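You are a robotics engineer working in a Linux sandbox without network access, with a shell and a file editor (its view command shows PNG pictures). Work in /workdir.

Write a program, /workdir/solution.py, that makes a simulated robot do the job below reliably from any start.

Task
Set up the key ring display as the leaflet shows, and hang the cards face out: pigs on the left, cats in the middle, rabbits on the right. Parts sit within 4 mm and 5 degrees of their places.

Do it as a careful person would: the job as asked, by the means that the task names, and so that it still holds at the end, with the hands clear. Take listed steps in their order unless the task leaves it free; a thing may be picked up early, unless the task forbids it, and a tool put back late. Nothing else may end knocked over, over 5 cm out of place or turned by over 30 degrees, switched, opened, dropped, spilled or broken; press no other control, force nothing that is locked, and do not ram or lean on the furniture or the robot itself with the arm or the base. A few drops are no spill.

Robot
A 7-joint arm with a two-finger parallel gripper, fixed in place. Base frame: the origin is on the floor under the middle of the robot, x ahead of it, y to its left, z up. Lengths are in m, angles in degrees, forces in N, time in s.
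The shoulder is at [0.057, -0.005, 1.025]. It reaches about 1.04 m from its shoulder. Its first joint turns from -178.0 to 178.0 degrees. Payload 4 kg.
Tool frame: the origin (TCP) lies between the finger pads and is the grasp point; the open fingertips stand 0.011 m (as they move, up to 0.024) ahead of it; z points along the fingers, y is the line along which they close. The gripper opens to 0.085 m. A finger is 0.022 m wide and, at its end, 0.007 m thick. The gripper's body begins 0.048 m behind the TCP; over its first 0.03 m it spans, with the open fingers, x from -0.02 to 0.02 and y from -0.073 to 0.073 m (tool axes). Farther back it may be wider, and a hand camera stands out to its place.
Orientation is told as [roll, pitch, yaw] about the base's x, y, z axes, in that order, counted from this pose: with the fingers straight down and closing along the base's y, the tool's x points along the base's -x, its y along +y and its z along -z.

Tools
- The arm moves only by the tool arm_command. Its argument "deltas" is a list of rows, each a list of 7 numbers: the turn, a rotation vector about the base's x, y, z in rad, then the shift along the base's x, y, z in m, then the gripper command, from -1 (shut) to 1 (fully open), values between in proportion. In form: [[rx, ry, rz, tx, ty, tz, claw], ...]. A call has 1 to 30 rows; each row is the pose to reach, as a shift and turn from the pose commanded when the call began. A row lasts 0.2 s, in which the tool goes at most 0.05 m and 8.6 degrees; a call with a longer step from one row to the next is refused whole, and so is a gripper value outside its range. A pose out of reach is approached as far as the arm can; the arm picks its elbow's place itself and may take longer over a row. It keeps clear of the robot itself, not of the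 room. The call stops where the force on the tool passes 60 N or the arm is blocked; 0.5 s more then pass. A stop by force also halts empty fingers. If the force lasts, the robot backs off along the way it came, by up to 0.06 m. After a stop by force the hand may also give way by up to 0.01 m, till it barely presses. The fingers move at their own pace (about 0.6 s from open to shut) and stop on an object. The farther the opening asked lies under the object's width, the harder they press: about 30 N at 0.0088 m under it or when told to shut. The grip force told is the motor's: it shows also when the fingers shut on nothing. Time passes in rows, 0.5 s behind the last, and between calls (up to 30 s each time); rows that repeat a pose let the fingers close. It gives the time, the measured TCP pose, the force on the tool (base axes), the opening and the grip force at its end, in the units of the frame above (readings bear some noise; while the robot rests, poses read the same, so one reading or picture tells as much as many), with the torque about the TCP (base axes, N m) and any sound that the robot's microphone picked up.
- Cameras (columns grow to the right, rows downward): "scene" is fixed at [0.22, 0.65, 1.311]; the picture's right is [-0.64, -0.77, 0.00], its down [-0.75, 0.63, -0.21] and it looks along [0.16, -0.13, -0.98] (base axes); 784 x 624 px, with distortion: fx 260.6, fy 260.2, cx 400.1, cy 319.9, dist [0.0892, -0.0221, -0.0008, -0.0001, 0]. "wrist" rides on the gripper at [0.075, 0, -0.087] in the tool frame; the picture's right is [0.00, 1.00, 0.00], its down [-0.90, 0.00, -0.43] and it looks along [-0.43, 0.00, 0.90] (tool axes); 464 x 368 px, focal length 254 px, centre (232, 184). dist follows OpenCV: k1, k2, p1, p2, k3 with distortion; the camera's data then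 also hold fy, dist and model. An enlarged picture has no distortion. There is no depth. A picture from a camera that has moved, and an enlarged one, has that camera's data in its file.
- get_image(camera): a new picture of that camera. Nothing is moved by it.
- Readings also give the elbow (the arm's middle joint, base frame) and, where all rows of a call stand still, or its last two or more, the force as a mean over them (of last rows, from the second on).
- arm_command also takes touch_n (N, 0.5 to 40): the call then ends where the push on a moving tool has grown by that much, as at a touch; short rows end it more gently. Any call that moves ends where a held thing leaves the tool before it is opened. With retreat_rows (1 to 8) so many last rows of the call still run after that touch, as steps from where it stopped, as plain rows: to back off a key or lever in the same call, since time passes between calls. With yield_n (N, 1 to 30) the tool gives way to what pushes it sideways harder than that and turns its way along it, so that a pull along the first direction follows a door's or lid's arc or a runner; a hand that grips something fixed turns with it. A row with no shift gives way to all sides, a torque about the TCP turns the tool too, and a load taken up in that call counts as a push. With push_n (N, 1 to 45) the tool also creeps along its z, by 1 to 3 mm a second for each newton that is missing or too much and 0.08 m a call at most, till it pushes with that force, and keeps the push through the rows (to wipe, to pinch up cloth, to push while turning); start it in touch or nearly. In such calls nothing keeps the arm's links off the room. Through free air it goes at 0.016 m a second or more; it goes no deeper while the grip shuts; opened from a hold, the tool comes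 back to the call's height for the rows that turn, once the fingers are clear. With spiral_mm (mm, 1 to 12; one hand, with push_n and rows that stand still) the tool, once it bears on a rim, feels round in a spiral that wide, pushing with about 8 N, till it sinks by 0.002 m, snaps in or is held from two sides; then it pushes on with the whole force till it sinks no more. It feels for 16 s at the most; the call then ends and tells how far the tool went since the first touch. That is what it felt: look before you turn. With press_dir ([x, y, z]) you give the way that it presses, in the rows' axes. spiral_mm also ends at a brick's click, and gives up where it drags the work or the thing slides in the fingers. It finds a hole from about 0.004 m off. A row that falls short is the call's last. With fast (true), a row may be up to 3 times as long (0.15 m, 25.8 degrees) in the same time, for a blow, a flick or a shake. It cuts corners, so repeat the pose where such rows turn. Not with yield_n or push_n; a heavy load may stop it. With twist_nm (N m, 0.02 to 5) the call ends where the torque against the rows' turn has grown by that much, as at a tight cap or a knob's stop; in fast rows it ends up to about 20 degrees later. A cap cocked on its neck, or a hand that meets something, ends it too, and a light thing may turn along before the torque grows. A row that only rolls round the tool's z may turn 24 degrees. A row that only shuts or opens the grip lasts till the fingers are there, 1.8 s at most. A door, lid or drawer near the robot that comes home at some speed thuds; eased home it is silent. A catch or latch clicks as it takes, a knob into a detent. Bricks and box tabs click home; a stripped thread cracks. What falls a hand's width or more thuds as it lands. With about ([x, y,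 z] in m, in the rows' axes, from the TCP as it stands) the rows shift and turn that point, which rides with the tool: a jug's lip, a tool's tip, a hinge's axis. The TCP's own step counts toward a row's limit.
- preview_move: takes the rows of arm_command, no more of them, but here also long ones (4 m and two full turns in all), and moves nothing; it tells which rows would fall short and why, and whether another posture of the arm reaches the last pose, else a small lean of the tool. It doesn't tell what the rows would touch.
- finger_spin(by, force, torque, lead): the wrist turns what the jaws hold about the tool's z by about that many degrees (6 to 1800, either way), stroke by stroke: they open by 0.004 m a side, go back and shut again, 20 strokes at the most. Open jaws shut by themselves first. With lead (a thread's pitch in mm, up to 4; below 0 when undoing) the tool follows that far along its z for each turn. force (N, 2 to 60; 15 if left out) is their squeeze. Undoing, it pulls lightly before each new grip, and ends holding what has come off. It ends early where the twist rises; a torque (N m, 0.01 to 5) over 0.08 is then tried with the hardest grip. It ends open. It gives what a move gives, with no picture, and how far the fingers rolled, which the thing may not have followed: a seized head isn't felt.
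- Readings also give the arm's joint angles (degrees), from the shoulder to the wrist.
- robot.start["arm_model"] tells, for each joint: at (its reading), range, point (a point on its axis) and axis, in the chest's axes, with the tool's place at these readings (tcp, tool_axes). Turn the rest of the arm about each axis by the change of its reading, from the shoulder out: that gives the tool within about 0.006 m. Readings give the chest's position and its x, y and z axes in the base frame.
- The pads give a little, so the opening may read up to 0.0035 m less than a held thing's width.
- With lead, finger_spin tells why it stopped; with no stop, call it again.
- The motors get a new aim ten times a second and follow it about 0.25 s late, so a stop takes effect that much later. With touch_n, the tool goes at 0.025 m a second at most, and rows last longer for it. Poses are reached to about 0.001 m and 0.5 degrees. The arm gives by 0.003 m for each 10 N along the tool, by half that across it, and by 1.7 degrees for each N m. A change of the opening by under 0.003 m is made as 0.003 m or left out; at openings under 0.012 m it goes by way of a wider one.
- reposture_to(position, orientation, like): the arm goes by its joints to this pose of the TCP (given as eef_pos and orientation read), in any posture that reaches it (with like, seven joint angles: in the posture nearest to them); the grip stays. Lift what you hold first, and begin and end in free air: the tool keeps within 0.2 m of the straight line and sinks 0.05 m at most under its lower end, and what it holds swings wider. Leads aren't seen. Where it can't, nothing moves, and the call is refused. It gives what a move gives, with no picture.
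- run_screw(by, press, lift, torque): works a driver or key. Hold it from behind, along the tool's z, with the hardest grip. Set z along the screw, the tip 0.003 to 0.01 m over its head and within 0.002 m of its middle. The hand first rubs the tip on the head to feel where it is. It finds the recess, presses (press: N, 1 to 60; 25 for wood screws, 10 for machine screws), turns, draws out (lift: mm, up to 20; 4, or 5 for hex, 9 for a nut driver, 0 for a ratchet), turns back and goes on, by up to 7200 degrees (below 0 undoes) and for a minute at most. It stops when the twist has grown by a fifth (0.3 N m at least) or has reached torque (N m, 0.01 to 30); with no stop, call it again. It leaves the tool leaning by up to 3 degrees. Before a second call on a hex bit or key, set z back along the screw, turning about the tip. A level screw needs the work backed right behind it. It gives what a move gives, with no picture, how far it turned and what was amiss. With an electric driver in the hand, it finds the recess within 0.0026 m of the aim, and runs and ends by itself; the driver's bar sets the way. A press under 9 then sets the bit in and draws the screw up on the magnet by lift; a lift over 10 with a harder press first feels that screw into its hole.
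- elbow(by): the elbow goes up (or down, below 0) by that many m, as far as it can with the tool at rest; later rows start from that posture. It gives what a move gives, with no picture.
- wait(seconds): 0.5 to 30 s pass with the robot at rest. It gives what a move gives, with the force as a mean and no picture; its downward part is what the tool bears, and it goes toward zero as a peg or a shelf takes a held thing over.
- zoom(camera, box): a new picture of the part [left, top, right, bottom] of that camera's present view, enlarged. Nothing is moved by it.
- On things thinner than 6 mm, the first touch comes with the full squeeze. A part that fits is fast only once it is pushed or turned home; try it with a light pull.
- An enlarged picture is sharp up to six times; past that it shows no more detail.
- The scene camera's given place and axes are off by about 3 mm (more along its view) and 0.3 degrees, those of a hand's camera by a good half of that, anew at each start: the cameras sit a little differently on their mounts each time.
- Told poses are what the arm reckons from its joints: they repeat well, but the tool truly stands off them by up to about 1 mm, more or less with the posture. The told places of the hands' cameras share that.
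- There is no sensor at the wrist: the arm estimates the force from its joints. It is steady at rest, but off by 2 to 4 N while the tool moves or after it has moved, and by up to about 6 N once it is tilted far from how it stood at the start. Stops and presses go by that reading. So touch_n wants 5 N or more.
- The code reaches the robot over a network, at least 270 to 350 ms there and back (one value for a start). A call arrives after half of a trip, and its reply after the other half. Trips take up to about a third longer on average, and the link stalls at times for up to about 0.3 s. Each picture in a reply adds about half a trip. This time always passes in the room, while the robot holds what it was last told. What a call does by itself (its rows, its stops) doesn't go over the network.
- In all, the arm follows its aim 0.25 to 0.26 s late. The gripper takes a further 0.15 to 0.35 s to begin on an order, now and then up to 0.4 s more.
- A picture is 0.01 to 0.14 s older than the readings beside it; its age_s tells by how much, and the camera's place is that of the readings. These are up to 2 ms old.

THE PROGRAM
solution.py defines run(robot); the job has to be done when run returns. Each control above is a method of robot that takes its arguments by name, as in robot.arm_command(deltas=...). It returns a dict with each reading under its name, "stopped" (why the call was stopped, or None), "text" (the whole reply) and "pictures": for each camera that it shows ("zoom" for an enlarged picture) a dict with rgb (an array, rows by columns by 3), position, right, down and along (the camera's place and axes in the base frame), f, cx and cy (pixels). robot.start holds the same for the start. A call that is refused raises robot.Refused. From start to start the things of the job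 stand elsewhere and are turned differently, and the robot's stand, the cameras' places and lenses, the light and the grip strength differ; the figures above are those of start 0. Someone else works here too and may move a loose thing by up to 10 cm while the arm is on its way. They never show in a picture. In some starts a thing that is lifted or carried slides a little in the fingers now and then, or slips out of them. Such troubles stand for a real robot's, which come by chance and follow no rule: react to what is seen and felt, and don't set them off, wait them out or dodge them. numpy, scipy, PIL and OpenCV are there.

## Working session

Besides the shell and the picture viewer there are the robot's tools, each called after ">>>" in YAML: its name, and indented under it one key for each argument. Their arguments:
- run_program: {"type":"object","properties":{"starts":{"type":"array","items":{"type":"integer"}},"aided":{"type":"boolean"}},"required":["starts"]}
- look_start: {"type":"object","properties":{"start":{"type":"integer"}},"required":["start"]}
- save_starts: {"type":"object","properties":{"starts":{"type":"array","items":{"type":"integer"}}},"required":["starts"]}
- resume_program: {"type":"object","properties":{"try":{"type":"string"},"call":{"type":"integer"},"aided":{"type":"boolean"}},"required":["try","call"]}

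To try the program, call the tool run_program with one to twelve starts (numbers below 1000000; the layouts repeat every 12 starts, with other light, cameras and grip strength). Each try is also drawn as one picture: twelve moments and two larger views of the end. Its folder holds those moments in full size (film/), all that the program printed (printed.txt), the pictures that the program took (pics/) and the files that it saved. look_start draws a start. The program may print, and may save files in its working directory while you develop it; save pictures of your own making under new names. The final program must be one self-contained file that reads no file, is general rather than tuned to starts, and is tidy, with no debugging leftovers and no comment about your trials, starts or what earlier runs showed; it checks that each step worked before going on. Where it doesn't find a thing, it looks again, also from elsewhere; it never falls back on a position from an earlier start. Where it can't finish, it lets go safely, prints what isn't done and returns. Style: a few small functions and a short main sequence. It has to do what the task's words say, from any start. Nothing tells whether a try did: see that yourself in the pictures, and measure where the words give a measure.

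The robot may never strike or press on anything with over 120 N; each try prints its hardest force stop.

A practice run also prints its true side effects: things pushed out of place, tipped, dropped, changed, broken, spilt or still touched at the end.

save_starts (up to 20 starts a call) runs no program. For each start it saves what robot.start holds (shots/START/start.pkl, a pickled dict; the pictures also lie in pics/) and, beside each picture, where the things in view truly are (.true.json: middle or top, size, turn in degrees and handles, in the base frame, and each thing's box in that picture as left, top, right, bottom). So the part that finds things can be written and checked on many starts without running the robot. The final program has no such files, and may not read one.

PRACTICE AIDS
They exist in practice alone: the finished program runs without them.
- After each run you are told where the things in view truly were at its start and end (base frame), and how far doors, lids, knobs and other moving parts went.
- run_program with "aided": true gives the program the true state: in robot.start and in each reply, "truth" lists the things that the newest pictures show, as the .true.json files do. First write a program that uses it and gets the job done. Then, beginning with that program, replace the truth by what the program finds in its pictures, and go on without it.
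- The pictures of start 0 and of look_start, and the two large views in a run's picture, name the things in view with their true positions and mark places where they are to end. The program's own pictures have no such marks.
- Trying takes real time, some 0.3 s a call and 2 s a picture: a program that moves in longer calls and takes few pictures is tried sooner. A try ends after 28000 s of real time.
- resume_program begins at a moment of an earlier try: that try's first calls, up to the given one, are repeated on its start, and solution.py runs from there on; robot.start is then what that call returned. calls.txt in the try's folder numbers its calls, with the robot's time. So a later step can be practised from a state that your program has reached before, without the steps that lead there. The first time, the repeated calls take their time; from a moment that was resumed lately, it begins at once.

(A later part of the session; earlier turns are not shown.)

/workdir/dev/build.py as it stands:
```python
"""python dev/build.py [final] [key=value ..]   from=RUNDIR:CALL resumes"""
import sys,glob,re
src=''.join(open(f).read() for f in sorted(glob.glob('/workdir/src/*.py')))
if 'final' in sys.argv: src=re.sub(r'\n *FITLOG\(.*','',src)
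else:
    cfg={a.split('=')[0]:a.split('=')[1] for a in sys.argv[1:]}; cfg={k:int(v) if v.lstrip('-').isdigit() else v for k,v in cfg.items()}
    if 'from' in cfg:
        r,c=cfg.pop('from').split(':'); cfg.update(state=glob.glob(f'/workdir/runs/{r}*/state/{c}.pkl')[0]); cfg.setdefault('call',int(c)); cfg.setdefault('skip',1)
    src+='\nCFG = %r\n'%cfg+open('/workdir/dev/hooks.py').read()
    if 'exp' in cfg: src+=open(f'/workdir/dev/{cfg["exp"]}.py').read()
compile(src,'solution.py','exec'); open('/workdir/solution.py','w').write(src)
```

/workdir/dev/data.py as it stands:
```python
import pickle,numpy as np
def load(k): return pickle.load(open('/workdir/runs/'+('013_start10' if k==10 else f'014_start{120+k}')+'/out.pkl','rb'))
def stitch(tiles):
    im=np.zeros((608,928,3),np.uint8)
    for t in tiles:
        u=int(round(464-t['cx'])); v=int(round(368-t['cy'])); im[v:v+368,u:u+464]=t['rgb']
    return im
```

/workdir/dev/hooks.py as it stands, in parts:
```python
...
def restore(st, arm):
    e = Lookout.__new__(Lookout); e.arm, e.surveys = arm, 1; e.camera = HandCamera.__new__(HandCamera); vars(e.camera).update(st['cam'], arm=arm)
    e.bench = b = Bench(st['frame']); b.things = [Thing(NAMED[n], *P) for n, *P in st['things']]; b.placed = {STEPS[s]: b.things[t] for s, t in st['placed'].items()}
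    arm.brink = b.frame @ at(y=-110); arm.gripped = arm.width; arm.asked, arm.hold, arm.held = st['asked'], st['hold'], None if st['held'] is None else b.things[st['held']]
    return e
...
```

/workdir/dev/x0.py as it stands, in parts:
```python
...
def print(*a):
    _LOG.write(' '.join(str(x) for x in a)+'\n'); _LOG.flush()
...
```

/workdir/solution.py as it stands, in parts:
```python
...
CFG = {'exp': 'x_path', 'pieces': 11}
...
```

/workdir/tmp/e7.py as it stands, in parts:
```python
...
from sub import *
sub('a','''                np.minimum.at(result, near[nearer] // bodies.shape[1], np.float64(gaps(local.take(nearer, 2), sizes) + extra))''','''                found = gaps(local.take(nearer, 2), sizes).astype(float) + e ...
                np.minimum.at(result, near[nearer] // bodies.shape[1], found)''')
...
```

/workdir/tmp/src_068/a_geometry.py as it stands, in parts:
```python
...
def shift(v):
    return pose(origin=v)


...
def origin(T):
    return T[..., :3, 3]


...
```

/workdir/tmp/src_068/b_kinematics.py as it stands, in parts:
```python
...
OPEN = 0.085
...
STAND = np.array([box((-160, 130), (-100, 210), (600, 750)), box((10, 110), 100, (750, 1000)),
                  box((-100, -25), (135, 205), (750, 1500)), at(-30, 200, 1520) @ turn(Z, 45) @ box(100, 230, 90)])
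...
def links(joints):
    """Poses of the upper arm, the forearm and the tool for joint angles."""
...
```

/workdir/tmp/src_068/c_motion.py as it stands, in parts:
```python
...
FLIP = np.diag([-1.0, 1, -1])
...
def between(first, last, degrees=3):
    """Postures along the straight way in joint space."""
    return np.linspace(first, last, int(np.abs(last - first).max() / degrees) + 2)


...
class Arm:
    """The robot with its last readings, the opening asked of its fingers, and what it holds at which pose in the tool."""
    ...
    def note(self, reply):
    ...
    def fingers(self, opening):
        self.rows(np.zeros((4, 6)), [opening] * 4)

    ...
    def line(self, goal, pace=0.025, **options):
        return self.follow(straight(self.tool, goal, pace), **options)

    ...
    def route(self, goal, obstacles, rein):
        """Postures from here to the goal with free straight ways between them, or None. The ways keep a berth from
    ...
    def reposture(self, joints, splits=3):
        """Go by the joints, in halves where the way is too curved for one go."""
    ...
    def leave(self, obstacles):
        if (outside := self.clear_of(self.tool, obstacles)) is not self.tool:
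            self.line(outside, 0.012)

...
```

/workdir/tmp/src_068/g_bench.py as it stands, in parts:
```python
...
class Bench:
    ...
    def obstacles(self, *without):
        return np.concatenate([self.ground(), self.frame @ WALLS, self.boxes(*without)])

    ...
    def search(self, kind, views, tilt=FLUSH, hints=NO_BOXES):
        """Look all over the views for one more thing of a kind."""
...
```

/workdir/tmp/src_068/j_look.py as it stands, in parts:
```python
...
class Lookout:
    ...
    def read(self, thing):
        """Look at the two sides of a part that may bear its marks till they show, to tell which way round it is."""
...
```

```bash
cd /workdir; cat > dev/x_path.py <<'E'

def run(robot):
    st = pickle.load(open(CFG['state'], 'rb')); arm = Arm(robot); eyes = restore(st, arm); B = eyes.bench
    def tell(tag):
        T = robot.get_image(camera='scene')['truth']
        print(tag, arm.reply['t'], arm.joints.round(), [(t['centre'], t['yaw']) for t in T if 'plinth' in t['name']], 'THUD' * ('thud' in arm.reply['text']))
    def to(q):
        arm.leave(B.obstacles())
        for stop in arm.route(q, np.concatenate([B.obstacles(), STAND]), 2.0): arm.reposture(stop)
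    arm.fingers(OPEN); tell('start')
    a, b = np.array([47, 18, -35, 102, -110, -42, 92.]), np.array([-14, 36, -26, 104, -64, 64, 74.])
    arm.line(shift(0.12 * Z) @ arm.tool)
    to(np.array([55, 24, -36, 106, -117, -48, 92.])); tell('1532')
    arm.reposture(np.array([53, 22, -39, 106, -113, -51, 87.])); tell('1535')
    arm.reposture(a); tell('1536')
    for q in np.linspace(a, b, 9)[1:]: arm.reposture(q, 0)
    tell('pieces')
    for q in np.linspace(b, a, 9)[1:]: arm.reposture(q, 0)
    tell('back')
    arm.reposture(b, 0); tell('one go')
E
python dev/build.py exp=x_path from=068_start37:468; grep -n "^46[5-9] " runs/068_start37/log.txt | cut -c1-150; awk '$1>=464 && $1<=470' runs/068_start37/calls.txt; awk '$1>=464 && $1<=470' runs/068_start37/moves.txt | cut -c1-150
```

```text
274:465 995s arm_command 12 F [-0.1 3.1 3.5] w20.4 
275:465 995s release left -1.8
276:466 998s insert 0.0 -> True 
277:467 999s fit#166 plinth [0.86 0.92] [0.1 0 0] [-0.2 0.4 -0.1] ERR [-1.2 -0.1 -0.9]
278:468 1000s fit#167 finial [0.97 0.98] [0 0 0.4] [0.9 -0.5 0.3] 
279:468 1000s carry_out step8 peg
280:468 1003s pick peg[208 -117 32] x[1 0 0] z[0 0 1] grip8@[1 0 16] z[0.7 0 -0.7] x[-0.7 0 -0.7] 
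464 960.4 s arm_command
465 963.8 s arm_command
466 967.5 s arm_command
467 967.9 s zoom
468 968.7 s zoom
469 973.6 s arm_command
470 975.2 s reposture_to
464 arm 1 dt1.8 [ 0.5  0.5 -5.7] [ 453.4  397.2 1018.7] [ -0.2 -14.5 132.5] q [ 37  36   0  62 -14  83 -83] F [0.7 0.9 1. ] w20.4 
465 arm 12 dt3.4 [ -0.4  -0.2 -14.3] [ 453.7  397.4 1005.1] [  0.3 -14.9 132.3] q [ 37  37   0  63 -15  82 -82] F [-0.1  3.1  3.5] w20.4 
466 arm 12 dt3.7 [ 12.4 -13.1  67.6] [ 465.5  383.8 1072.5] [  0.2 -14.9 132.3] q [ 35  36   0  52 -15  94 -83] F [ 0.   1.3 -0.1] w28.0 
469 arm 4 dt6.1 [0. 0. 0.] [ 465.2  384.  1072.1] [  0.3 -14.9 132.3] q [ 35  36   0  52 -15  94 -83] F [-0.1  1.3  0.3] w15.2 
470 rep 0 dt1.6  [ 462.8  363.3 1084.7] [ -1.5 -10.  137.5] q [ 36  33   0  55 -10  92 -79] F [-0.3  1.9  0.8] w15.2 
```

>>> resume_program:
  try: "068_start37"
  call: 468
  aided: true

```text
start 37: the program ran to its end; ended at 1020 s after 32 calls; force stops 0; side effects: none; picture: runs/070_start37/film.png
truly, at the start (base frame, m): display plinth middle [0.483, 0.574, 0.764], turned -134.0 degrees; grooved post middle [0.074, 0.601, 0.764], turned 37.0 degrees; grooved post middle [0.121, 0.646, 0.764], turned 37.0 degrees; peg panel middle [0.257, 0.779, 0.797], turned -47.0 degrees; dark wooden peg middle [0.461, 0.281, 0.78], turned -47.0 degrees; pig key ring card middle [0.622, 0.402, 0.764], turned -47.0 degrees; dark wooden peg middle [0.499, 0.241, 0.78], turned -47.0 degrees; cat key ring card middle [0.695, 0.272, 0.792], turned -47.0 degrees; dark wooden peg middle [0.537, 0.201, 0.78], turned -47.0 degrees; rabbit key ring card middle [0.585, 0.388, 0.792], turned -47.0 degrees; peg panel middle [0.217, 0.742, 0.797], turned -47.0 degrees; dark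 wooden peg middle [0.422, 0.244, 0.78], turned -47.0 degrees; pig key ring card middle [0.624, 0.192, 0.756], turned 48.0 degrees; dark wooden peg middle [0.46, 0.204, 0.78], turned -47.0 degrees; cat key ring card middle [0.554, 0.408, 0.779], turned 52.0 degrees; dark wooden peg middle [0.498, 0.164, 0.78], turned -47.0 degrees
truly, at the end (base frame, m): display plinth middle [0.364, 0.476, 0.764], turned -48.0 degrees; grooved post middle [0.299, 0.566, 0.866], turned -48.0 degrees; grooved post middle [0.447, 0.404, 0.866], turned 133.0 degrees; peg panel middle [0.374, 0.484, 0.905], turned -48.0 degrees; dark wooden peg middle [0.461, 0.281, 0.78], turned -47.0 degrees; pig key ring card middle [0.623, 0.403, 0.764], turned -47.0 degrees; dark wooden peg middle [0.499, 0.241, 0.78], turned -47.0 degrees; cat key ring card middle [0.695, 0.272, 0.792], turned -47.0 degrees; dark wooden peg middle [0.537, 0.201, 0.78], turned -47.0 degrees; rabbit key ring card middle [0.585, 0.388, 0.792], turned -47.0 degrees; peg panel middle [0.373, 0.484, 0.821], turned -48.0 degrees; dark wooden peg middle [0.422, 0.244, 0.78], turned -47.0 degrees; pig key ring card middle [0.624, 0.192, 0.756], turned 48.0 degrees; dark wooden peg middle [0.46, 0.204, 0.78], turned -47.0 degrees; cat key ring card middle [0.554, 0.409, 0.778], turned 53.0 degrees; dark wooden peg middle [0.498, 0.164, 0.78], turned -47.0 degrees
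start 962.6 [ 35.  36.   1.  53. -15.  93. -83.] [([0.364, 0.476, 0.764], -48.0)] 
1532 983.2 [  54.   24.  -38.  106. -116.  -49.   91.] [([0.364, 0.476, 0.764], -48.0)] 
1535 985.2 [  53.   22.  -39.  106. -113.  -51.   87.] [([0.364, 0.476, 0.764], -48.0)] 
1536 987.4 [  46.   18.  -36.  102. -111.  -42.   93.] [([0.364, 0.476, 0.764], -48.0)] 
pieces 1002.7 [-14.  36. -26. 104. -64.  64.  75.] [([0.364, 0.476, 0.764], -48.0)] 
back 1017.9 [  46.   18.  -36.  102. -109.  -42.   91.] [([0.364, 0.476, 0.764], -48.0)] 
one go 1017.9 [  46.   18.  -36.  102. -109.  -42.   91.] [([0.364, 0.476, 0.764], -48.0)]
```

```bash
cd /workdir; grep -h REFUSED runs/06*/log.txt | cut -d' ' -f3- | sed -E 's/[0-9.]+/N/g' | sort | uniq -c; grep -c REFUSED runs/068*/log.txt; grep -h "REFUSED" runs/068_start37/log.txt | cut -c1-200 | head; cat > dev/x_path.py <<'E'

def run(robot):
    st = pickle.load(open(CFG['state'], 'rb')); arm = Arm(robot); eyes = restore(st, arm); B = eyes.bench
    def tell(tag):
        T = robot.get_image(camera='scene')['truth']
        print(tag, arm.reply['t'], arm.joints.round(), [(t['centre'], t['yaw']) for t in T if 'plinth' in t['name']], 'THUD' * ('thud' in arm.reply['text']))
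    def to(q):
        arm.leave(B.obstacles())
        for stop in arm.route(q, np.concatenate([B.obstacles(), STAND]), 2.0): arm.reposture(stop)
    def one(q):
        tool = links(q)[2]; angles = Rotation.from_matrix(tool[:3, :3] @ FLIP).as_euler("xyz", degrees=True)
        try: arm.note(robot.reposture_to(position=origin(tool).tolist(), orientation=angles.tolist(), like=q.tolist())); return True
        except robot.Refused as e: print('refused', e)
    arm.fingers(OPEN)
    a, b = np.array([47, 18, -35, 102, -110, -42, 92.]), np.array([-14, 36, -26, 104, -64, 64, 74.])
    arm.line(shift(0.12 * Z) @ arm.tool)
    to(a); tell('a')
    for f in (1, 0.97, 0.93, 0.88, 0.8, 0.7):
        if one(a + f * (b - a)): tell('one go %s' % f); break
E
python dev/build.py exp=x_path from=068_start37:468
```

```text
      1 REFUSED arm_command row N steps farther than a row can; nothing moved
     24 REFUSED reposture_to it found no way there; nothing moved
runs/068_start35/log.txt:0
runs/068_start36/log.txt:2
runs/068_start37/log.txt:3
runs/068_start38/log.txt:2
runs/068_start39/log.txt:0
runs/068_start40/log.txt:2
runs/068_start41/log.txt:2
runs/068_start42/log.txt:1
runs/068_start43/log.txt:0
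runs/068_start44/log.txt:5
338 785s REFUSED reposture_to it found no way there; nothing moved
1748 3872s REFUSED reposture_to it found no way there; nothing moved
1749 3876s REFUSED reposture_to it found no way there; nothing moved
```

>>> resume_program:
  try: "068_start37"
  call: 468
  aided: true

```text
start 37: the program ran to its end; ended at 986 s after 7 calls; force stops 0; side effects: none; picture: runs/071_start37/film.png
truly, at the start (base frame, m): display plinth middle [0.483, 0.574, 0.764], turned -134.0 degrees; grooved post middle [0.074, 0.601, 0.764], turned 37.0 degrees; grooved post middle [0.121, 0.646, 0.764], turned 37.0 degrees; peg panel middle [0.257, 0.779, 0.797], turned -47.0 degrees; dark wooden peg middle [0.461, 0.281, 0.78], turned -47.0 degrees; pig key ring card middle [0.622, 0.402, 0.764], turned -47.0 degrees; dark wooden peg middle [0.499, 0.241, 0.78], turned -47.0 degrees; cat key ring card middle [0.695, 0.272, 0.792], turned -47.0 degrees; dark wooden peg middle [0.537, 0.201, 0.78], turned -47.0 degrees; rabbit key ring card middle [0.585, 0.388, 0.792], turned -47.0 degrees; peg panel middle [0.217, 0.742, 0.797], turned -47.0 degrees; dark wooden peg middle [0.422, 0.244, 0.78], turned -47.0 degrees; pig key ring card middle [0.624, 0.192, 0.756], turned 48.0 degrees; dark wooden peg middle [0.46, 0.204, 0.78], turned -47.0 degrees; cat key ring card middle [0.554, 0.408, 0.779], turned 52.0 degrees; dark wooden peg middle [0.498, 0.164, 0.78], turned -47.0 degrees
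truly, at the end (base frame, m): display plinth middle [0.364, 0.476, 0.764], turned -48.0 degrees; grooved post middle [0.299, 0.566, 0.866], turned -48.0 degrees; grooved post middle [0.447, 0.404, 0.866], turned 133.0 degrees; peg panel middle [0.374, 0.484, 0.905], turned -48.0 degrees; dark wooden peg middle [0.461, 0.281, 0.78], turned -47.0 degrees; pig key ring card middle [0.623, 0.403, 0.764], turned -47.0 degrees; dark wooden peg middle [0.499, 0.241, 0.78], turned -47.0 degrees; cat key ring card middle [0.695, 0.272, 0.792], turned -47.0 degrees; dark wooden peg middle [0.537, 0.201, 0.78], turned -47.0 degrees; rabbit key ring card middle [0.585, 0.388, 0.792], turned -47.0 degrees; peg panel middle [0.373, 0.484, 0.821], turned -48.0 degrees; dark wooden peg middle [0.422, 0.244, 0.78], turned -47.0 degrees; pig key ring card middle [0.624, 0.192, 0.756], turned 48.0 degrees; dark wooden peg middle [0.46, 0.204, 0.78], turned -47.0 degrees; cat key ring card middle [0.554, 0.409, 0.778], turned 53.0 degrees; dark wooden peg middle [0.498, 0.164, 0.78], turned -47.0 degrees
a 977.6 [  46.   18.  -36.  102. -109.  -42.   91.] [([0.364, 0.476, 0.764], -48.0)] 
one go 1 984.8 [-14.  36. -26. 104. -64.  64.  74.] [([0.364, 0.476, 0.764], -48.0)]
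```

```bash
cd /workdir; export OMP_NUM_THREADS=1 OPENBLAS_NUM_THREADS=1; cat > tmp/dur.py <<'E'
exec(open('/workdir/dev/lib.py').read())
import re
R=[]
for f in sorted(glob.glob('/workdir/runs/06[68]_start*/moves.txt')):
    prev=None
    for l in open(f):
        p=l.split(); q=np.array(re.search(r' q \[([^\]]*)\]',l)[1].split(),float); n=int(p[0]); dt=float(p[3][2:])
        if prev and p[1]=='rep' and prev[0]=='rep' and prev[2]==n-1:
            a=prev[1]; way=origin(links(between(a,q))[2]); R.append((np.abs(q-a).max(),dt,norm(np.diff(way,axis=0),axis=1).sum(),np.abs(q-a).argmax(),a[5]*q[5]<0,f.split('/')[3],n))
        prev=(p[1],q,n)
A=np.array([r[:5] for r in R],float); print(len(A))
for lo in range(0,200,15):
    s=A[(A[:,0]>=lo)&(A[:,0]<lo+15)]
    if len(s): print(lo,len(s),np.percentile(s[:,1],[0,10,50,90,100]), 'flip',np.percentile(s[s[:,4]>0,1],[0,50,100]) if (s[:,4]>0).any() else '')
print([ (r[0],r[1],round(r[2],2),r[3],r[4]) for r in R if 98<r[0]<112][:40])
E
python tmp/dur.py | sed 's/np.float64//g; s/np.int64//g; s/np.//g'; grep -B3 -A6 REFUSED runs/068_start44/log.txt | grep -v fit# | cut -c1-140 | head -30
```

```text
3255
0 432 [1.1 1.3 1.6 2.1 2.7] flip 
15 775 [1.7 1.9 2.2 2.7 3.7] flip [2.  2.5 3.4]
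30 710 [2.3 2.6 3.  3.4 9.5] flip [2.5 3.1 4.4]
45 558 [2.9 3.3 3.7 4.1 5.6] flip [3.3 3.7 5.6]
60 315 [3.6 4.1 4.5 4.9 7.8] flip [4.  4.6 5.4]
75 185 [4.5 4.8 5.2 5.7 7.7] flip [4.5 5.1 5.5]
90 106 [5.2  5.6  5.9  6.35 9.7 ] flip [5.5 6.  6.9]
105 74 [6.2 6.4 6.7 7.1 9.7] flip [6.2 6.7 7.3]
120 39 [ 7.    7.18  7.4   7.8  11.1 ] flip [7.4 7.4 7.4]
135 22 [ 7.8   7.8   8.2   8.79 10.1 ] flip [7.8 7.9 8. ]
150 9 [8.8  8.88 9.   9.52 9.6 ] flip 
165 8 [ 9.4   9.47  9.65  9.93 10.  ] flip 
180 11 [10.2 10.4 10.5 10.8 11. ] flip 
195 4 [10.9  10.93 11.05 11.45 11.6 ] flip 
[((111.0), 6.4, (0.49), (6), False_), ((100.0), 6.1, (0.35), (6), False_), ((108.0), 6.5, (0.5), (5), True_), ((102.0), 6.2, (0.42), (5), False_), ((105.0), 6.2, (0.13), (6), True_), ((111.0), 6.7, (0.03), (6), False_), ((104.0), 6.4, (0.33), (6), True_), ((101.0), 6.1, (0.21), (6), False_), ((111.0), 6.7, (0.21), (6), True_), ((110.0), 6.6, (0.28), (6), False_), ((101.0), 6.1, (0.48), (6), False_), ((103.0), 6.2, (0.09), (6), False_), ((105.0), 6.3, (0.43), (6), False_), ((109.0), 6.5, (0.19), (6), False_), ((108.0), 6.4, (0.08), (6), False_), ((101.0), 6.1, (0.11), (6), False_), ((111.0), 6.5, (0.41), (6), False_), ((102.0), 6.2, (0.44), (6), True_), ((102.0), 6.1, (0.54), (6), False_), ((101.0), 6.2, (0.15), (6), False_), ((99.0), 5.9, (0.11), (6), False_), ((99.0), 6.1, (0.54), (6), True_), ((107.0), 6.4, (0.25), (6), False_), ((101.0), 6.1, (0.06), (6), False_), ((109.0), 6.6, (0.45), (4), False_), ((109.0), 6.5, (0.13), (6), False_), ((108.0), 6.5, (0.11), (6), False_), ((105.0), 6.3, (0.24), (6), False_), ((103.0), 6.3, (0.23), (6), False_), ((106.0), 6.5, (0.19), (6), False_), ((100.0), 6.4, (0.18), (4), False_), ((110.0), 6.7, (0.09), (6), False_), ((108.0), 6.4, (0.1), (6), False_), ((108.0), 7.3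, (0.27), (6), True_), ((110.0), 6.7, (0.47), (6), False_), ((100.0), 6.2, (0.23), (6), False_), ((101.0), 6.3, (0.3), (4), False_), ((108.0), 6.7, (0.28), (5), True_), ((107.0), 6.6, (0.18), (4), False_), ((108.0), 6.6, (0.52), (4), False_)]
679 1372s grasp -> True w46.0 g20
681 1374s put step13 blue card[61 81 75] x[1 0 0] z[0 -0.1 1] 
683 1377s REFUSED reposture_to it found no way there; nothing moved
684 1379s reposture_to 0 F [0.8 -0.5 -0.9] w40.4 STOP thing left the tool; the commanded 
684 1379s TROUBLE Slipped('a thing slipped out of the fingers') ['carry_out', 'bring', 'put', 'travel', 'reach', '<genexpr>', 'reposture', '
685 1380s PEGS [-7.8 86] 85
685 1380s look_over
--
756 1677s grasp -> True w46.0 g20
758 1681s put step13 blue card[61 83 74] x[1 0 0] z[0 -0.1 1] 
762 1694s REFUSED reposture_to it found no way there; nothing moved
763 1696s REFUSED reposture_to it found no way there; nothing moved
765 1700s REFUSED reposture_to it found no way there; nothing moved
--
966 2093s reseat step9 peg
969 2101s REFUSED reposture_to it found no way there; nothing moved
981 2129s PEGS [-7.8 86] 85 [-7.7 85] 85 [-10.5 85] 87 [-7.7 170] 83 [-7.7 170] 83 [-7.6 171] 81
981 2129s carry_out step17 pink card
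981 2132s pick pink card[367 195 4] x[-1 0.2 0.2] z[0.1 1 -0.1] grip46@[0 3 -8] z[0 -0.7 0.7] x[0 -0.7 -0.7] 
```

```bash
cd /workdir; awk '$1>=1500 && $1<=1600' runs/068_start37/log.txt | cut -c1-190 | head -50; grep -h "has been moved" runs/06[68]*/log.txt | cut -c1-120 | head -20
```

```text
1500 3230s fit#513 peg [0.25 0.2] [0.3 1 0] [0.2 -0.1 0.2] ERR [-0.8 -1.1 -1.3]
1502 3234s fit#514 plinth [0.77 0.98] [0.2 0.2 0] [-1 0.8 0.1] ERR [-1.2 -0.8 -1]
1502 3234s fit#515 plinth [0.78 0.98] [0.1 0.2 0] [-1 0.8 -0.1] ERR [-1.3 -0.8 -1.2]
1503 3235s fit#516 peg [0.52 0.6] [0.9 1.5 0] [0.4 -0.2 0.6] ERR [-1.2 -1.6 -1.2]
1507 3242s fit#517 plinth [0.8 0.63] [-0.1 0.2 -0.2] [0.4 -0.4 0] ERR [-0.3 -0.6 -1.1]
1507 3242s fit#518 plinth [0.8 0.63] [-0.2 0.2 -0.1] [0.4 -0.4 0] ERR [-0.3 -0.6 -1.1]
1508 3244s fit#519 blue card [0.7 0.78] [1.2 -0.3 1.2] [0.1 -0.2 -0.1] ERR [-0.4 6.4 0.3]
1508 3244s fit#520 blue card [0.91 0.96] [-0.7 0.8 0] [-0.5 -1.5 -1.3] ERR [0.2 5.1 -0.9]
1514 3255s fit#521 plinth [0.74 0.54] [0 0.2 0.4] [-0.5 0.3 -0.3] ERR [-0.8 -0.5 -1.3]
1514 3256s fit#522 plinth [0.74 0.54] [0 0.1 0.3] [-0.5 0.4 -0.3] ERR [-0.9 -0.5 -1.3]
1515 3257s fit#523 yellow card [0.17 0] [-0.1 0.3 -0.1] [-0.5 -0.4 0.4] ERR [0 73.9 59.5]
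1515 3257s fit#524 yellow card [0.21 0] [6.3 -12.9 -4.1] [0 -1 -1.3] ERR [0.8 73.8 57.8]
1515 3257s fit#525 yellow card [0.35 0] [10.2 -12.3 53.5] [2.7 -30 -3.2] ERR [20.3 55.2 56.4]
1515 3257s fit#526 yellow card [0.56 0] [-1.7 -2.4 50] [10.6 -33.2 -0.9] ERR [30 60.4 58.8]
1517 3260s fit#527 plinth [0.78 0.58] [0 0.2 0] [-0.2 0.6 0.7] ERR [-1.3 -0.1 -0.6]
1517 3260s fit#528 plinth [0.78 0.58] [0 0.2 0] [-0.1 0.6 0.7] ERR [-1.3 -0.1 -0.6]
1518 3261s fit#529 yellow card [0.2 0] [0.2 0.3 1.6] [0.1 0.1 -0.4] ERR [-0.4 75 59.4]
1518 3261s fit#530 yellow card [0.23 0] [2.4 -7.6 -3.6] [2.2 -0.3 0.9] ERR [1.4 76.3 60.8]
1518 3261s fit#531 yellow card [0.47 0] [-6.7 2.4 63.1] [7.8 -0.9 6.2] ERR [4 82.1 65.8]
1518 3261s fit#532 yellow card [0.18 0] [5.9 -4.1 -23.6] [8.7 20.6 -1.5] ERR [-15.5 90.8 59.2]
1520 3264s fit#533 plinth [0.78 0.58] [0 0.1 -0.1] [0.4 -0.1 0.5] ERR [-0.8 0.3 -0.1]
1520 3264s fit#534 plinth [0.78 0.58] [0.1 0.1 -0.1] [0.4 -0.1 0.5] ERR [-0.8 0.3 -0.1]
1521 3265s fit#535 pink card [0.19 0] [0.1 -0.2 -0.1] [-0.3 -0.1 -0.1] ERR [0.1 55.5 45.3]
1521 3265s fit#536 pink card [0.22 0] [3.8 -15 2.5] [-5 4 -0.8] ERR [-6.1 54.9 44.6]
1521 3265s fit#537 pink card [0.33 0] [25.3 -23.7 36.4] [-11.3 16.2 -1.9] ERR [-19.1 58.4 43.8]
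1521 3266s fit#538 pink card [0.45 0.07] [-1.7 -9.6 72.3] [-14.5 -1 -3.5] ERR [-6.3 42.7 38.2]
1523 3268s fit#539 plinth [0.74 0.49] [0.1 -0.1 0] [-0.6 0.6 -1.2] ERR [-1.6 0.4 -1.2]
1523 3269s fit#540 plinth [0.75 0.53] [0.2 -0.1 0] [-0.5 0.7 -1.4] ERR [-1.6 0.4 -1.4]
1524 3270s fit#541 pink card [0.15 0] [-0.3 -0.4 -0.1] [0 0 0.1] ERR [-0.6 55.7 44.1]
1524 3270s fit#542 pink card [0.19 0] [4.9 -12.7 0.6] [-1.2 1.5 -0.8] ERR [-2.5 55.9 43.2]
1524 3270s fit#543 pink card [0.29 0.22] [16.8 -4.7 35.3] [-2.3 -33.7 -2.1] ERR [22.5 33.7 41.8]
1524 3270s fit#544 pink card [0.42 0] [0.3 -3.3 69.9] [4.1 6.4 0.4] ERR [-1.2 61.2 46.8]
1526 3273s fit#545 plinth [0.78 0.93] [0 0.1 -0.2] [-0.2 -0.8 -0.3] ERR [-1.1 -0.4 -1.7]
1526 3273s fit#546 plinth [0.77 0.93] [0 0.1 -0.1] [-0.2 -0.7 -0.3] ERR [-1.1 -0.4 -1.6]
1527 3275s fit#547 peg [0.02 -0.2] [-0.3 -5.5 0] [-1.2 0.1 -0.3] ERR [-2.7 1.8 46.4]
1529 3278s fit#548 plinth [0.79 0.95] [-0.1 0 0] [0 -0.5 0.5] ERR [-0.7 -0.6 -1.2]
1529 3278s fit#549 plinth [0.79 0.95] [0 0.1 0] [0 -0.4 0.5] ERR [-0.7 -0.6 -1.1]
1533 3282s fit#550 plinth [0.78 0.94] [-0.1 0.2 0] [-0.4 0 -0.8] ERR [-1 -0.8 -1.9]
1533 3283s fit#551 plinth [0.78 0.94] [-0.2 0.1 0] [-0.4 0 -0.8] ERR [-1 -0.8 -1.9]
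1537 3295s reposture_to 0 F [-1.1 -0.6 0.6] w85.2 THUD
1538 3297s fit#552 plinth [0.23 0.08] [0.2 0.2 0.1] [-0.4 0.1 0.6] ERR [-63.1 -60.7 -1.3]
1538 3297s fit#553 plinth [0.31 0.06] [1.2 -1.3 -0.1] [-5.8 -6.9 0] ERR [-61.6 -69.4 -1.8]
1538 3297s fit#554 plinth [0.36 0.06] [2.5 -2.4 0.9] [-7.4 -5.6 -0.2] ERR [-62.6 -69 -1.5]
1538 3297s fit#555 plinth [0.31 0.28] [5.8 -0.9 3.8] [8.3 -6.6 4.7] ERR [-52.1 -60 2.2]
1540 3302s fit#556 plinth [0.29 0.3] [-0.3 0 0.1] [-0.5 -0.7 -0.2] ERR [-62.5 -61.3 -2.1]
1540 3302s fit#557 plinth [0.33 0.32] [0.1 0.6 1.1] [1.5 -1.7 -2.4] ERR [-60.4 -60.5 -4.3]
1540 3302s fit#558 plinth [0.34 0.37] [0.6 2.1 -4] [14 -11.9 0.7] ERR [-46.2 -57.1 -2.8]
1540 3302s fit#559 plinth [0.32 0.46] [1.3 2.8 -5.6] [16.2 -27.8 -8.5] ERR [-29.6 -60.3 -14]
1546 3315s fit#560 plinth [0.34 0] [-0.2 -0.2 -0.2] [0.7 -0.3 0.5] ERR [-40.1 -104 -1.4]
1546 3315s fit#561 plinth [0.32 0] [1.2 -0.3 0.5] [8.7 1.1 1.2] ERR [-35.7 -97.2 -0.7]
364 708s TROUBLE Trouble('the panel has been moved') ['carry_out', 'bring', 'read', 'sight']
313 567s TROUBLE Trouble('the panel has been moved') ['carry_out', 'bring', 'read', 'sight']
420 799s TROUBLE Trouble('the panel has been moved') ['carry_out', 'bring', 'read', 'sight']
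603 1213s TROUBLE Trouble('the panel has been moved') ['carry_out', 'bring', 'pick', 'sight']
600 1023s TROUBLE Trouble('the finial has been moved') ['carry_out', 'bring', 'pick', 'sight']
```

```bash
cd /workdir; for s in 35 36 38 39 41 42 43 44; do echo "== $s"; awk '/carry_out step6/{on=1} /carry_out step8/{on=0} on' runs/068_start$s/log.txt | grep "finial\|release\|insert" | grep -v "carry_out" | sed -E 's/^[0-9]+ [0-9]+s //; s/fit#[0-9]+ finial//; s/ x\[[^]]*\]//g' | tr '\n' ';' | sed 's/pick/\npick/g' | cut -c1-700; echo; done 2>&1 | head -40; cat tmp/fz.py
```

```text
== 35

pick finial[308 -175 13] z[0 0 1] grip21@[-2 0 -3] z[-0.3 0 -1] ; [0.98 0.99] [0 0 0.1] [-0.2 0.3 0.5] ; [0.92 0.99] [0 0 -0.5] [0 0 0.5] ; [0.76 0.84] [0 0 0] [-0.1 0 0] ; [0.76 0.84] [0 0 0] [-0.1 0 0] ; [0.6 0.94] [0 0 0] [2.5 -0.1 14.3] ; [0.59 1] [1.1 14 0] [0.7 -0.5 29.8] ;put step6 finial[-114 97 241] z[0 0 1] ; [0.78 0.73] [0 0 0] [0 -0.1 0] ; [0.78 0.73] [0 0 0] [0 -0.1 0] ; [0.77 0.67] [0 0 0] [0 0 0] ; [0.76 0.73] [0 0 0] [0 0 0] ; [0.61 0.75] [0 0.1 0] [5.1 0.1 6.3] ; [0.88 0.73] [-2.4 4.8 -3.4] [-1.3 -0.1 2.9] ;release left -1.3;insert 0.0 -> True ; [0.98 0.95] [0 0 -0.2] [-1.1 1.5 -0.1] ;
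pick finial[270 226 2] z[-0.1 -1 -0.1] grip21@[-6 0 0] z[-1 0 0] ; [0.81 0.94] [1.5 -0.5 0.3] [-1.3 -0.8 0.2] ; [0.82 0.95] [0.1 0.1 -0.1] [-0.3 -0.3 -0.1] ; [0.72 0.75] [0 0 0] [-0.4 -0.2 0] ; [0.73 0.74] [0 0 0] [-0.4 -0.2 0] ; [0.77 0.75] [0 0 0] [1.9 -0.3 -1.8] ; [0.85 0.75] [1.3 10.1 1.7] [-3.9 0.2 -6.5] ;put step7 finial[115 101 241] z[0 0 1] ; [0.85 0.74] [0 0 0] [0 0 0] ; [0.82 0.74] [0 0 0] [0 0 0] ;release left -0.9;insert 0.0 -> True ; [0.86 0.82] [0 0 -1.2] [0.5 -1.8 -0.7] ;

== 36

pick finial[435 -111 22] z[0 0 1] grip21@[-2 0 -6] z[-0.3 0 -1] ; [0.95 1] [0 0 0.4] [0.1 0.4 0.6] ; [0.9 1] [0 0 0.1] [-0.1 -0.1 0.5] ; [0.73 0.78] [0 0 0] [-0.2 0 0] ; [0.73 0.78] [0 0 0] [-0.2 0 0] ; [0.64 0.84] [0 0 0] [3.6 0.1 9.1] ; [0.71 0.97] [0.2 2.8 -2.6] [4.1 -0.9 15.4] ;put step6 finial[-114 2 240] z[0 0 1] ; [0.74 0.85] [0 0 0] [0 0 0] ; [0.74 0.85] [0 0 0] [0 0 0] ; [0.61 0.86] [0 -0.2 0] [1.7 -0.1 10.9] ; [0.79 0.86] [-1.6 21.3 -2.1] [7.3 -0.4 19.1] ; [0.74 0.67] [0 0 0] [-0.1 0 0] ; [0.74 0.67] [0 0 0] [0 0 0] ; [0.61 0.82] [0 0.3 0] [6.5 0.2 11.6] ; [0.66 0.77] [-1.9 18.6 4] [-9 -0.6 7.4] ;release left -0.9;insert 0.0 -> True ; [0.98 0.99] [0 0 -0.8] [0.1 -0.1 0.2] ;
pick finial[195 -8 22] z[0 0 1] grip21@[2 0 -6] z[0.3 0 -1] ; [0.92 0.98] [-0.1 0 0.9] [-0.3 -0.8 0.7] ; [0.91 0.95] [0 0 1.4] [0 -0.3 0.3] ; [0.71 0.63] [0 0 0] [-0.6 0 0] ; [0.71 0.63] [0 0 0] [-0.6 0 0] ; [0.76 0.64] [0 -0.5 0] [1.6 0.1 -1.1] ; [0.53 0.76] [3.5 7.3 -2.1] [-4.4 0.4 25.2] ;put step7 finial[115 -1 240] z[0 0 1] ; [0.82 0.63] [0 0 0] [0 0 0] ; [0.81 0.63] [0 0 0] [0 0 0] ;release left -1.2;insert 0.0 -> True ; [0.97 0.98] [0 0 1.6] [0.7 -1.4 0.2] ;

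== 38

pick finial[478 -18 14] z[0 0 1] grip21@[-2 0 -6] z[-0.3 0 -1] ; [0.97 0.99] [0 0 0.6] [0.2 -0.1 0.3] ; [0.86 0.98] [0 0 -0.2] [0 0.1 -0.1] ; [0.69 0.82] [0 0 0] [0.4 0.1 0] ; [0.69 0.82] [0 0 0] [0.4 0 0] ; [0.58 0.87] [0 -0.1 0] [5.6 -0.1 4.4] ; [0.57 0.9] [-2.3 28.8 0.6] [3.6 0.1 7.9] ;put step6 finial[-115 69 241] z[0 0 1] ; [0.65 0.82] [0 0 0] [0.1 -0.1 0] ; [0.65 0.82] [0 0 0] [0.1 -0.1 0] ; [0.53 0.82] [0 0.2 0] [-0.3 -0.1 12.1] ; [0.61 0.9] [3.2 3.2 -4.4] [-5.6 0.4 6.6] ; [0.67 0.82] [0 0 0] [0 0 0] ; [0.67 0.82] [0 0 0] [0 0.1 0] ; [0.53 0.86] [0 0.3 0] [-2.8 -0.1 6.7] ; [0.91 0.8] [2.6 3 0.3] [4.4 -0.4 8.2] ;insert 0.0 -> False ; [0.76 0.6] [0 0 0] [-0.1 0 0] ; [0.76 0.6] [0 0 0] [
pick finial[100 -24 23] z[0 0 1] grip21@[0 0 -6] z[0 0 -1] ; [0.83 0.97] [-0.1 0.1 -2.2] [0 0 0.6] ; [0.82 0.97] [0 0 0] [-0.1 -0.2 -0.1] ; [0.78 0.7] [0 0 0] [0 0.1 0] ; [0.78 0.7] [0 0 0] [0 0.1 0] ; [0.78 0.7] [0 0 0] [0 0.2 -1.2] ; [0.65 0.81] [-2.3 18 0.1] [-12.8 0.4 24.6] ;put step7 finial[114 70 240] z[0 0 1] ; [0.8 0.7] [0 0 0] [0.1 0.1 0] ; [0.8 0.7] [0 0 0] [0 0.1 0] ; [0.79 0.71] [0 0 0] [0 -0.1 0] ; [0.79 0.71] [0 0 0] [0 -0.1 0] ;release left -0.6;insert 0.0 -> True ; [0.93 1] [0 0 0.4] [-0.4 0.5 0.2] ;

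== 39

pick finial[373 -61 33] z[0 0 1] grip21@[3 0 -3] z[0.5 0 -0.9] ; [0.76 0.79] [0 0 0.1] [1.4 -1.5 -0.6] ; [0.76 0.79] [0 0 0.1] [1.4 -1.5 -0.6] ; [0.81 0.82] [1.5 7.4 -2.5] [1.2 -1.8 -0.8] ; [0.79 0.82] [-5.4 2.5 16.1] [-0.2 0 -2.1] ; [0.76 0.73] [0 0 0] [0.1 0 -0.1] ; [0.76 0.73] [0 0 0] [0.1 0 -0.1] ; [0.78 0.74] [0 3 1.3] [-0.3 -0.2 -0.2] ; [0.8 0.77] [2.7 -3.8 3.1] [0.4 -0.4 -0.2] ; [0.77 0.37] [0 0 0] [0.1 0.1 0] ; [0.76 0.37] [0 0 0] [0.1 0.1 0] ; [0.81 0.38] [0 0 0] [1 0.1 5.7] ; [0.81 0.37] [0.6 -2.8 1.6] [1.7 -0.7 4.7] ;put step6 finial[-116 25 241] z[0 0 1] ; [0.72 0.62] [0 0 0] [0 0 0] ; [0.71 0.62] [0 0 0] [0.1 0 0] ; [0.43 1] [0 0.1 0] [-15.3 0 4.9] ; [0.44 1] [7.6 8.9 -3.7] [-14
pick finial[434 191 14] z[0 0 1] grip21@[2 0 -6] z[0.3 0 -1] ; [0.89 0.91] [0 0 -0.7] [-0.4 -0.1 0.6] ; [0.84 0.94] [0.1 0 1] [0.1 -0.1 0.1] ; [0.69 0.64] [0 0 0] [0.1 0 0] ; [0.69 0.64] [0 0 0] [0.1 -0.1 0] ; [0.3 0.98] [0 0 0] [-11.2 0.2 10.7] ; [0.32 0.97] [0.3 10.9 -0.7] [-6 0.6 9.3] ;put step7 finial[112 20 240] z[0 0 1] ; [0.75 0.63] [0 0 0] [0.1 0 0] ; [0.75 0.63] [0 0 0] [0.1 0 0] ; [0.77 0.64] [0 -0.1 0] [4.7 -0.1 5.1] ; [0.85 0.64] [-2.6 6.3 -2.2] [-5.4 1.4 7.6] ; [0.87 0.64] [0 0 0] [0.1 0 0] ;release left -1.6;insert 0.0 -> True ; [0.98 0.98] [0 0 1.3] [0.7 -1.5 0] ;

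== 41

pick finial[92 -143 23] z[0 0 1] grip21@[3 0 -3] z[0.5 0 -0.9] ; [0.83 0.49] [0 0 -0.4] [0.3 0.1 0.2] ; [0.79 0.46] [0 0 0.1] [0.1 -0.1 0.1] ; [0.79 0.46] [0 0 0.2] [0.1 0 0.1] ; [0.75 0.33] [0 0 0] [-0.1 0.1 0] ; [0.75 0.37] [0 0 0] [-0.2 0.1 0] ; [0.75 0.33] [0 0.2 0] [2.1 0.1 -2.5] ; [0.76 0.34] [4.6 6.9 2.3] [12 0.4 1.9] ;put step6 finial[-114 102 241] z[0 0 1] ; [0.74 0.61] [0 0 0] [-0.1 0 0] ; [0.74 0.61] [0 0 0] [-0.2 0 0] ; [0.33 0.97] [0 0.5 0] [-12.7 -0.2 11.2] ; [0.32 0.96] [-1.7 5 2.4] [-4.6 0 10.1] ; [0.72 0.43] [0 0 0] [0.1 0 0] ; [0.72 0.43] [0 0 0] [0 -0.1 0] ; [0.41 0.99] [0 0.2 0] [-14.1 -0.1 0.9] ; [0.35 0.96] [-2.1 13.3 5.1] [-20.5 -1.2 4.9] ;release left -1.9;insert 0.0 
pick finial[188 165 14] z[-0.1 -0.4 0.9] grip21@[3 0 -5] z[0.5 0 -0.9] ; [0.89 0.96] [-0.2 0.3 0.2] [0.6 0.1 0.2] ; [0.87 0.94] [-0.1 0.1 0.1] [0 -0.1 0] ; [0.73 0.48] [0 0 0] [0.1 0 0] ; [0.73 0.48] [0 0 0] [0.1 0 0] ; [0.73 0.49] [0 -0.2 0] [1 0 -1.4] ; [0.46 0.68] [-1 -42.4 -3.5] [15.2 -0.1 44.9] ;put step7 finial[114 97 240] z[0 0 1] ; [0.77 0.48] [0 0 0] [0.1 0 0] ; [0.77 0.48] [0 0 0] [0.1 0 0] ; [0.46 0.99] [0 0 0] [-15.9 -0.1 3.6] ; [0.48 0.99] [-4.5 -2.8 -1.3] [-8.3 0.5 24] ; [0.77 0.48] [0 0 0] [0.1 0 0] ; [0.77 0.48] [0 0 0] [0 0 0] ; [0.42 0.83] [0 -0.1 0] [-14.4 0.1 6] ; [0.55 0.91] [-4.5 -10.9 -2.8] [-26.9 0.1 10.8] ;release left -1.2;insert 0.0 -> True ; [0.9 0.81] [0 0 -0.6] 

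== 42

pick finial[434 -6 23] z[0 0 1] grip21@[-2 0 -6] z[-0.3 0 -1] ; [0.97 1] [0 0 0] [-0.3 -1.1 0.5] ; [0.91 0.99] [0 0 -0.2] [-0.1 -0.1 0.4] ; [0.76 0.81] [0 0 0] [0.3 0 0] ; [0.76 0.81] [0 0 0] [0.3 0 0] ; [0.69 0.88] [0 0 0] [0.9 -0.1 -0.4] ; [0.66 0.89] [-5.6 14 1.8] [7.1 -0.8 8.7] ;put step6 finial[-114 66 241] z[0 0 1] ; [0.73 0.81] [0 0 0] [0 -0.1 0] ; [0.74 0.81] [0 0 0] [0 0 0] ; [0.65 0.82] [0 -0.2 0] [1 0 3.1] ; [0.61 0.92] [-5.3 14.5 -1.5] [-10 0.1 12] ; [0.75 0.85] [0 0 0] [0 0 0] ; [0.75 0.85] [0 0 0] [0 0 0] ; [0.66 0.8] [0 0.1 0] [4.2 0 4.9] ; [0.65 0.98] [2.5 29.9 -1.6] [2.8 -1.2 15.3] ;release left -0.9;insert 0.0 -> True ; [0.98 0.99] [0 0 0.1] [-0.6 0.2 0.2] ;
pick finial[373 -61 33] z[0 0 1] grip21@[2 0 -3] z[0.3 0 -1] ; [0.85 0.91] [0 0 0] [1.2 0.3 -0.2] ; [0.79 0.88] [0 0 0] [0.2 0 -0.1] ; [0.79 0.88] [0 0 0] [0.2 0 -0.1] ; [0.61 0.5] [0 0 0] [-0.6 0.2 0] ; [0.6 0.5] [0 0 0] [-0.6 0.3 0] ; [0.68 0.52] [0 0.1 0] [-1.2 0.2 2.3] ; [0.9 0.49] [-1.7 4.8 3.2] [3.1 0.4 -3.4] ;put step7 finial[115 61 240] z[0 0 1] ; [0.89 0.6] [0 0 0] [0 0 0] ; [0.87 0.64] [0 0 0] [0 0 0] ;release left -1.6;insert 0.0 -> True ; [0.98 0.98] [0 0 0.5] [0.8 -0.8 0.2] ;

== 43

pick finial[428 -34 23] z[0 0 1] grip21@[-2 0 -6] z[-0.3 0 -1] ; [0.97 1] [0 0 -0.4] [0.2 -0.6 0.5] ; [0.93 0.99] [0 0 0.3] [0 0.1 0.4] ; [0.7 0.75] [0 0 0] [0.1 -0.1 0] ; [0.7 0.75] [0 0 0] [0.1 0 0] ; [0.66 0.83] [0 0 0] [1 0 5.5] ; [0.6 0.87] [-2.9 29.6 -2.7] [1.3 0.1 15.2] ;put step6 finial[-114 48 240] z[0 0 1] ; [0.71 0.78] [0 0 0] [0 0 0] ; [0.71 0.78] [0 0 0] [0 0 0] ; [0.55 0.78] [0 -0.2 0] [0.6 0 9.6] ; [0.62 0.87] [-0.2 23.8 -0.9] [1.4 0.3 15.7] ; [0.74 0.8] [0 0 0] [0 0 0] ; [0.74 0.8] [0 0 0] [0 0 0] ; [0.63 0.82] [0 0.1 0] [0.2 0 6.3] ; [0.65 0.87] [0.1 22.1 4.2] [0.4 0 23.9] ;release left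 -0.7;insert 0.0 -> True ; [0.98 0.99] [0 0 -0.3] [0.2 0 0.3] ;
pick finial[373 -117 32] z[0 0 1] grip21@[2 0 -3] z[0.3 0 -1] ; [0.86 0.81] [0 0 -0.1] [1.5 1.1 -0.3] ; [0.79 0.76] [0 0 0.3] [0.1 -0.1 -0.1] ; [0.79 0.76] [0 0 0.3] [0.1 -0.1 -0.1] ; [0.76 0.55] [0 0 0] [0.1 -0.1 0] ; [0.76 0.55] [0 0 0] [0.1 -0.1 0] ; [0.81 0.57] [0 0 0] [-3.7 -0.1 1.8] ; [0.83 0.57] [3.1 -8.3 0.7] [1.8 0.2 5.3] ;put step7 finial[115 51 240] z[0 0 1] ; [0.79 0.28] [0 0 0] [0 0 0] ; [0.79 0.28] [0 0 0] [0 0 0] ; [0.77 0.29] [0 0 0] [0 0 0] ; [0.77 0.29] [0 0 0] [0 0 0] ; [0.82 0.3] [0 -0.1 0] [0.7 0 1.1] ; [0.5 0.38] [0.8 5.7 -1] [-13.5 -0.2 -0.4] ;insert 0.0 -> False ; [0.63 0.29] [0 0 0] [-0.6 0.1 0] ; [0.63 0.27] [0 0 0] [-0.9 0.1 0] ; [0.71 0.3] [0 -0.3 0] [-3.3 0.1 6.6

== 44

pick finial[157 -121 23] z[0 0 1] grip21@[-2 0 -6] z[-0.3 0 -1] ; [0.97 0.99] [0 0 0.2] [-0.3 0.1 0.5] ; [0.93 0.98] [0 0 0.1] [-0.1 0 0.4] ; [0.75 0.78] [0 0 0] [0.1 0.1 0] ; [0.75 0.81] [0 0 0] [0.1 0.1 0] ; [0.61 0.92] [0 -0.1 0] [4.5 0 13] ; [0.6 0.94] [1.4 24.5 -0.9] [-1.7 -0.5 33.3] ;put step6 finial[-116 108 238] z[0 0 1] ; [0.75 0.79] [0 0 0] [0.1 0 0] ; [0.75 0.79] [0 0 0] [0 0 0] ; [0.61 0.81] [0 -0.3 0] [-3.3 0 17] ; [0.63 0.97] [-5.8 22.5 1.2] [7 0.2 19.4] ; [0.75 0.79] [0 0 0] [0 0 0] ; [0.75 0.79] [0 0 0] [0 0.1 0] ; [0.64 0.81] [0 0.2 0] [-3 0.1 14.5] ; [0.88 0.71] [1.8 19 -3.8] [-7.2 0 -6.4] ;insert 0.0 -> False ; [0.8 0.57] [0 0 0] [0 0 0] ; [0.8 0.58] [0 0 0] [0 0 0] ;inser
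pick finial[105 -144 23] z[0 0 1] grip21@[2 0 -6] z[0.3 0 -1] ; [0.91 0.96] [-0.1 0 -0.3] [0.1 0.2 0.4] ; [0.86 0.93] [-0.1 0 1.1] [0.1 0.1 -0.1] ; [0.78 0.44] [0 0 0] [0.1 0 0] ; [0.78 0.44] [0 0 0] [0.1 -0.1 0] ;put step7 finial[114 106 240] z[0 0 1] ; [0.76 0.63] [0 0 0] [0 0 0] ; [0.76 0.63] [0 0 0] [0 0 0] ; [0.8 0.63] [0 -0.2 0] [0.4 -0.1 0.7] ; [0.86 0.69] [-1.9 -7.4 1] [-2.6 0.4 1.9] ; [0.84 0.64] [0 0 0] [0 0 0] ;release left -1.5;insert 0.0 -> True ; [0.9 0.98] [0 0 -0.4] [1 -1.2 0.8] ;

exec(open('/workdir/dev/lib.py').read())
import re
for f in sorted(glob.glob('/workdir/runs/0[56]*/log.txt')):
    L=open(f).read().split('\n'); run=f.split('/')[-2]
    for i,l in enumerate(L):
        if re.search(r'pick finial\[\S+ \S+ 3[1-4]\]',l):
            ns=[int(re.search(r'fit#(\d+)',m)[1]) for m in L[i+1:i+8] if 'fit#' in m and 'finial' in m][:1]
            blk=[m for m in L[i+1:i+5] if 'peg block' in m][:1]
            ins=[m.split('insert ')[1] for m in L[i+1:i+120] if ' insert ' in m][:3]
            for n in ns:
                try: name,start,best,axes,views=pickle.load(open(f'/workdir/runs/{run}/fits/{n}.pkl','rb'))
                except Exception: continue
                eye=origin(views[0][1]); ray=unit(origin(best)-eye); d=origin(best)-origin(start)
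                hz=unit(ray*[1,1,0]); along=d@hz; dz=d[2]-along*ray[2]/norm(ray[:2])
                print(run,'slant %.0f'%np.degrees(np.arccos(-ray[2])),'z %.1f'%(origin(start)[2]/MM),'implied dz %.1f side %.1f'%(dz/MM,d@np.cross(Z,hz)/MM),ins)
```

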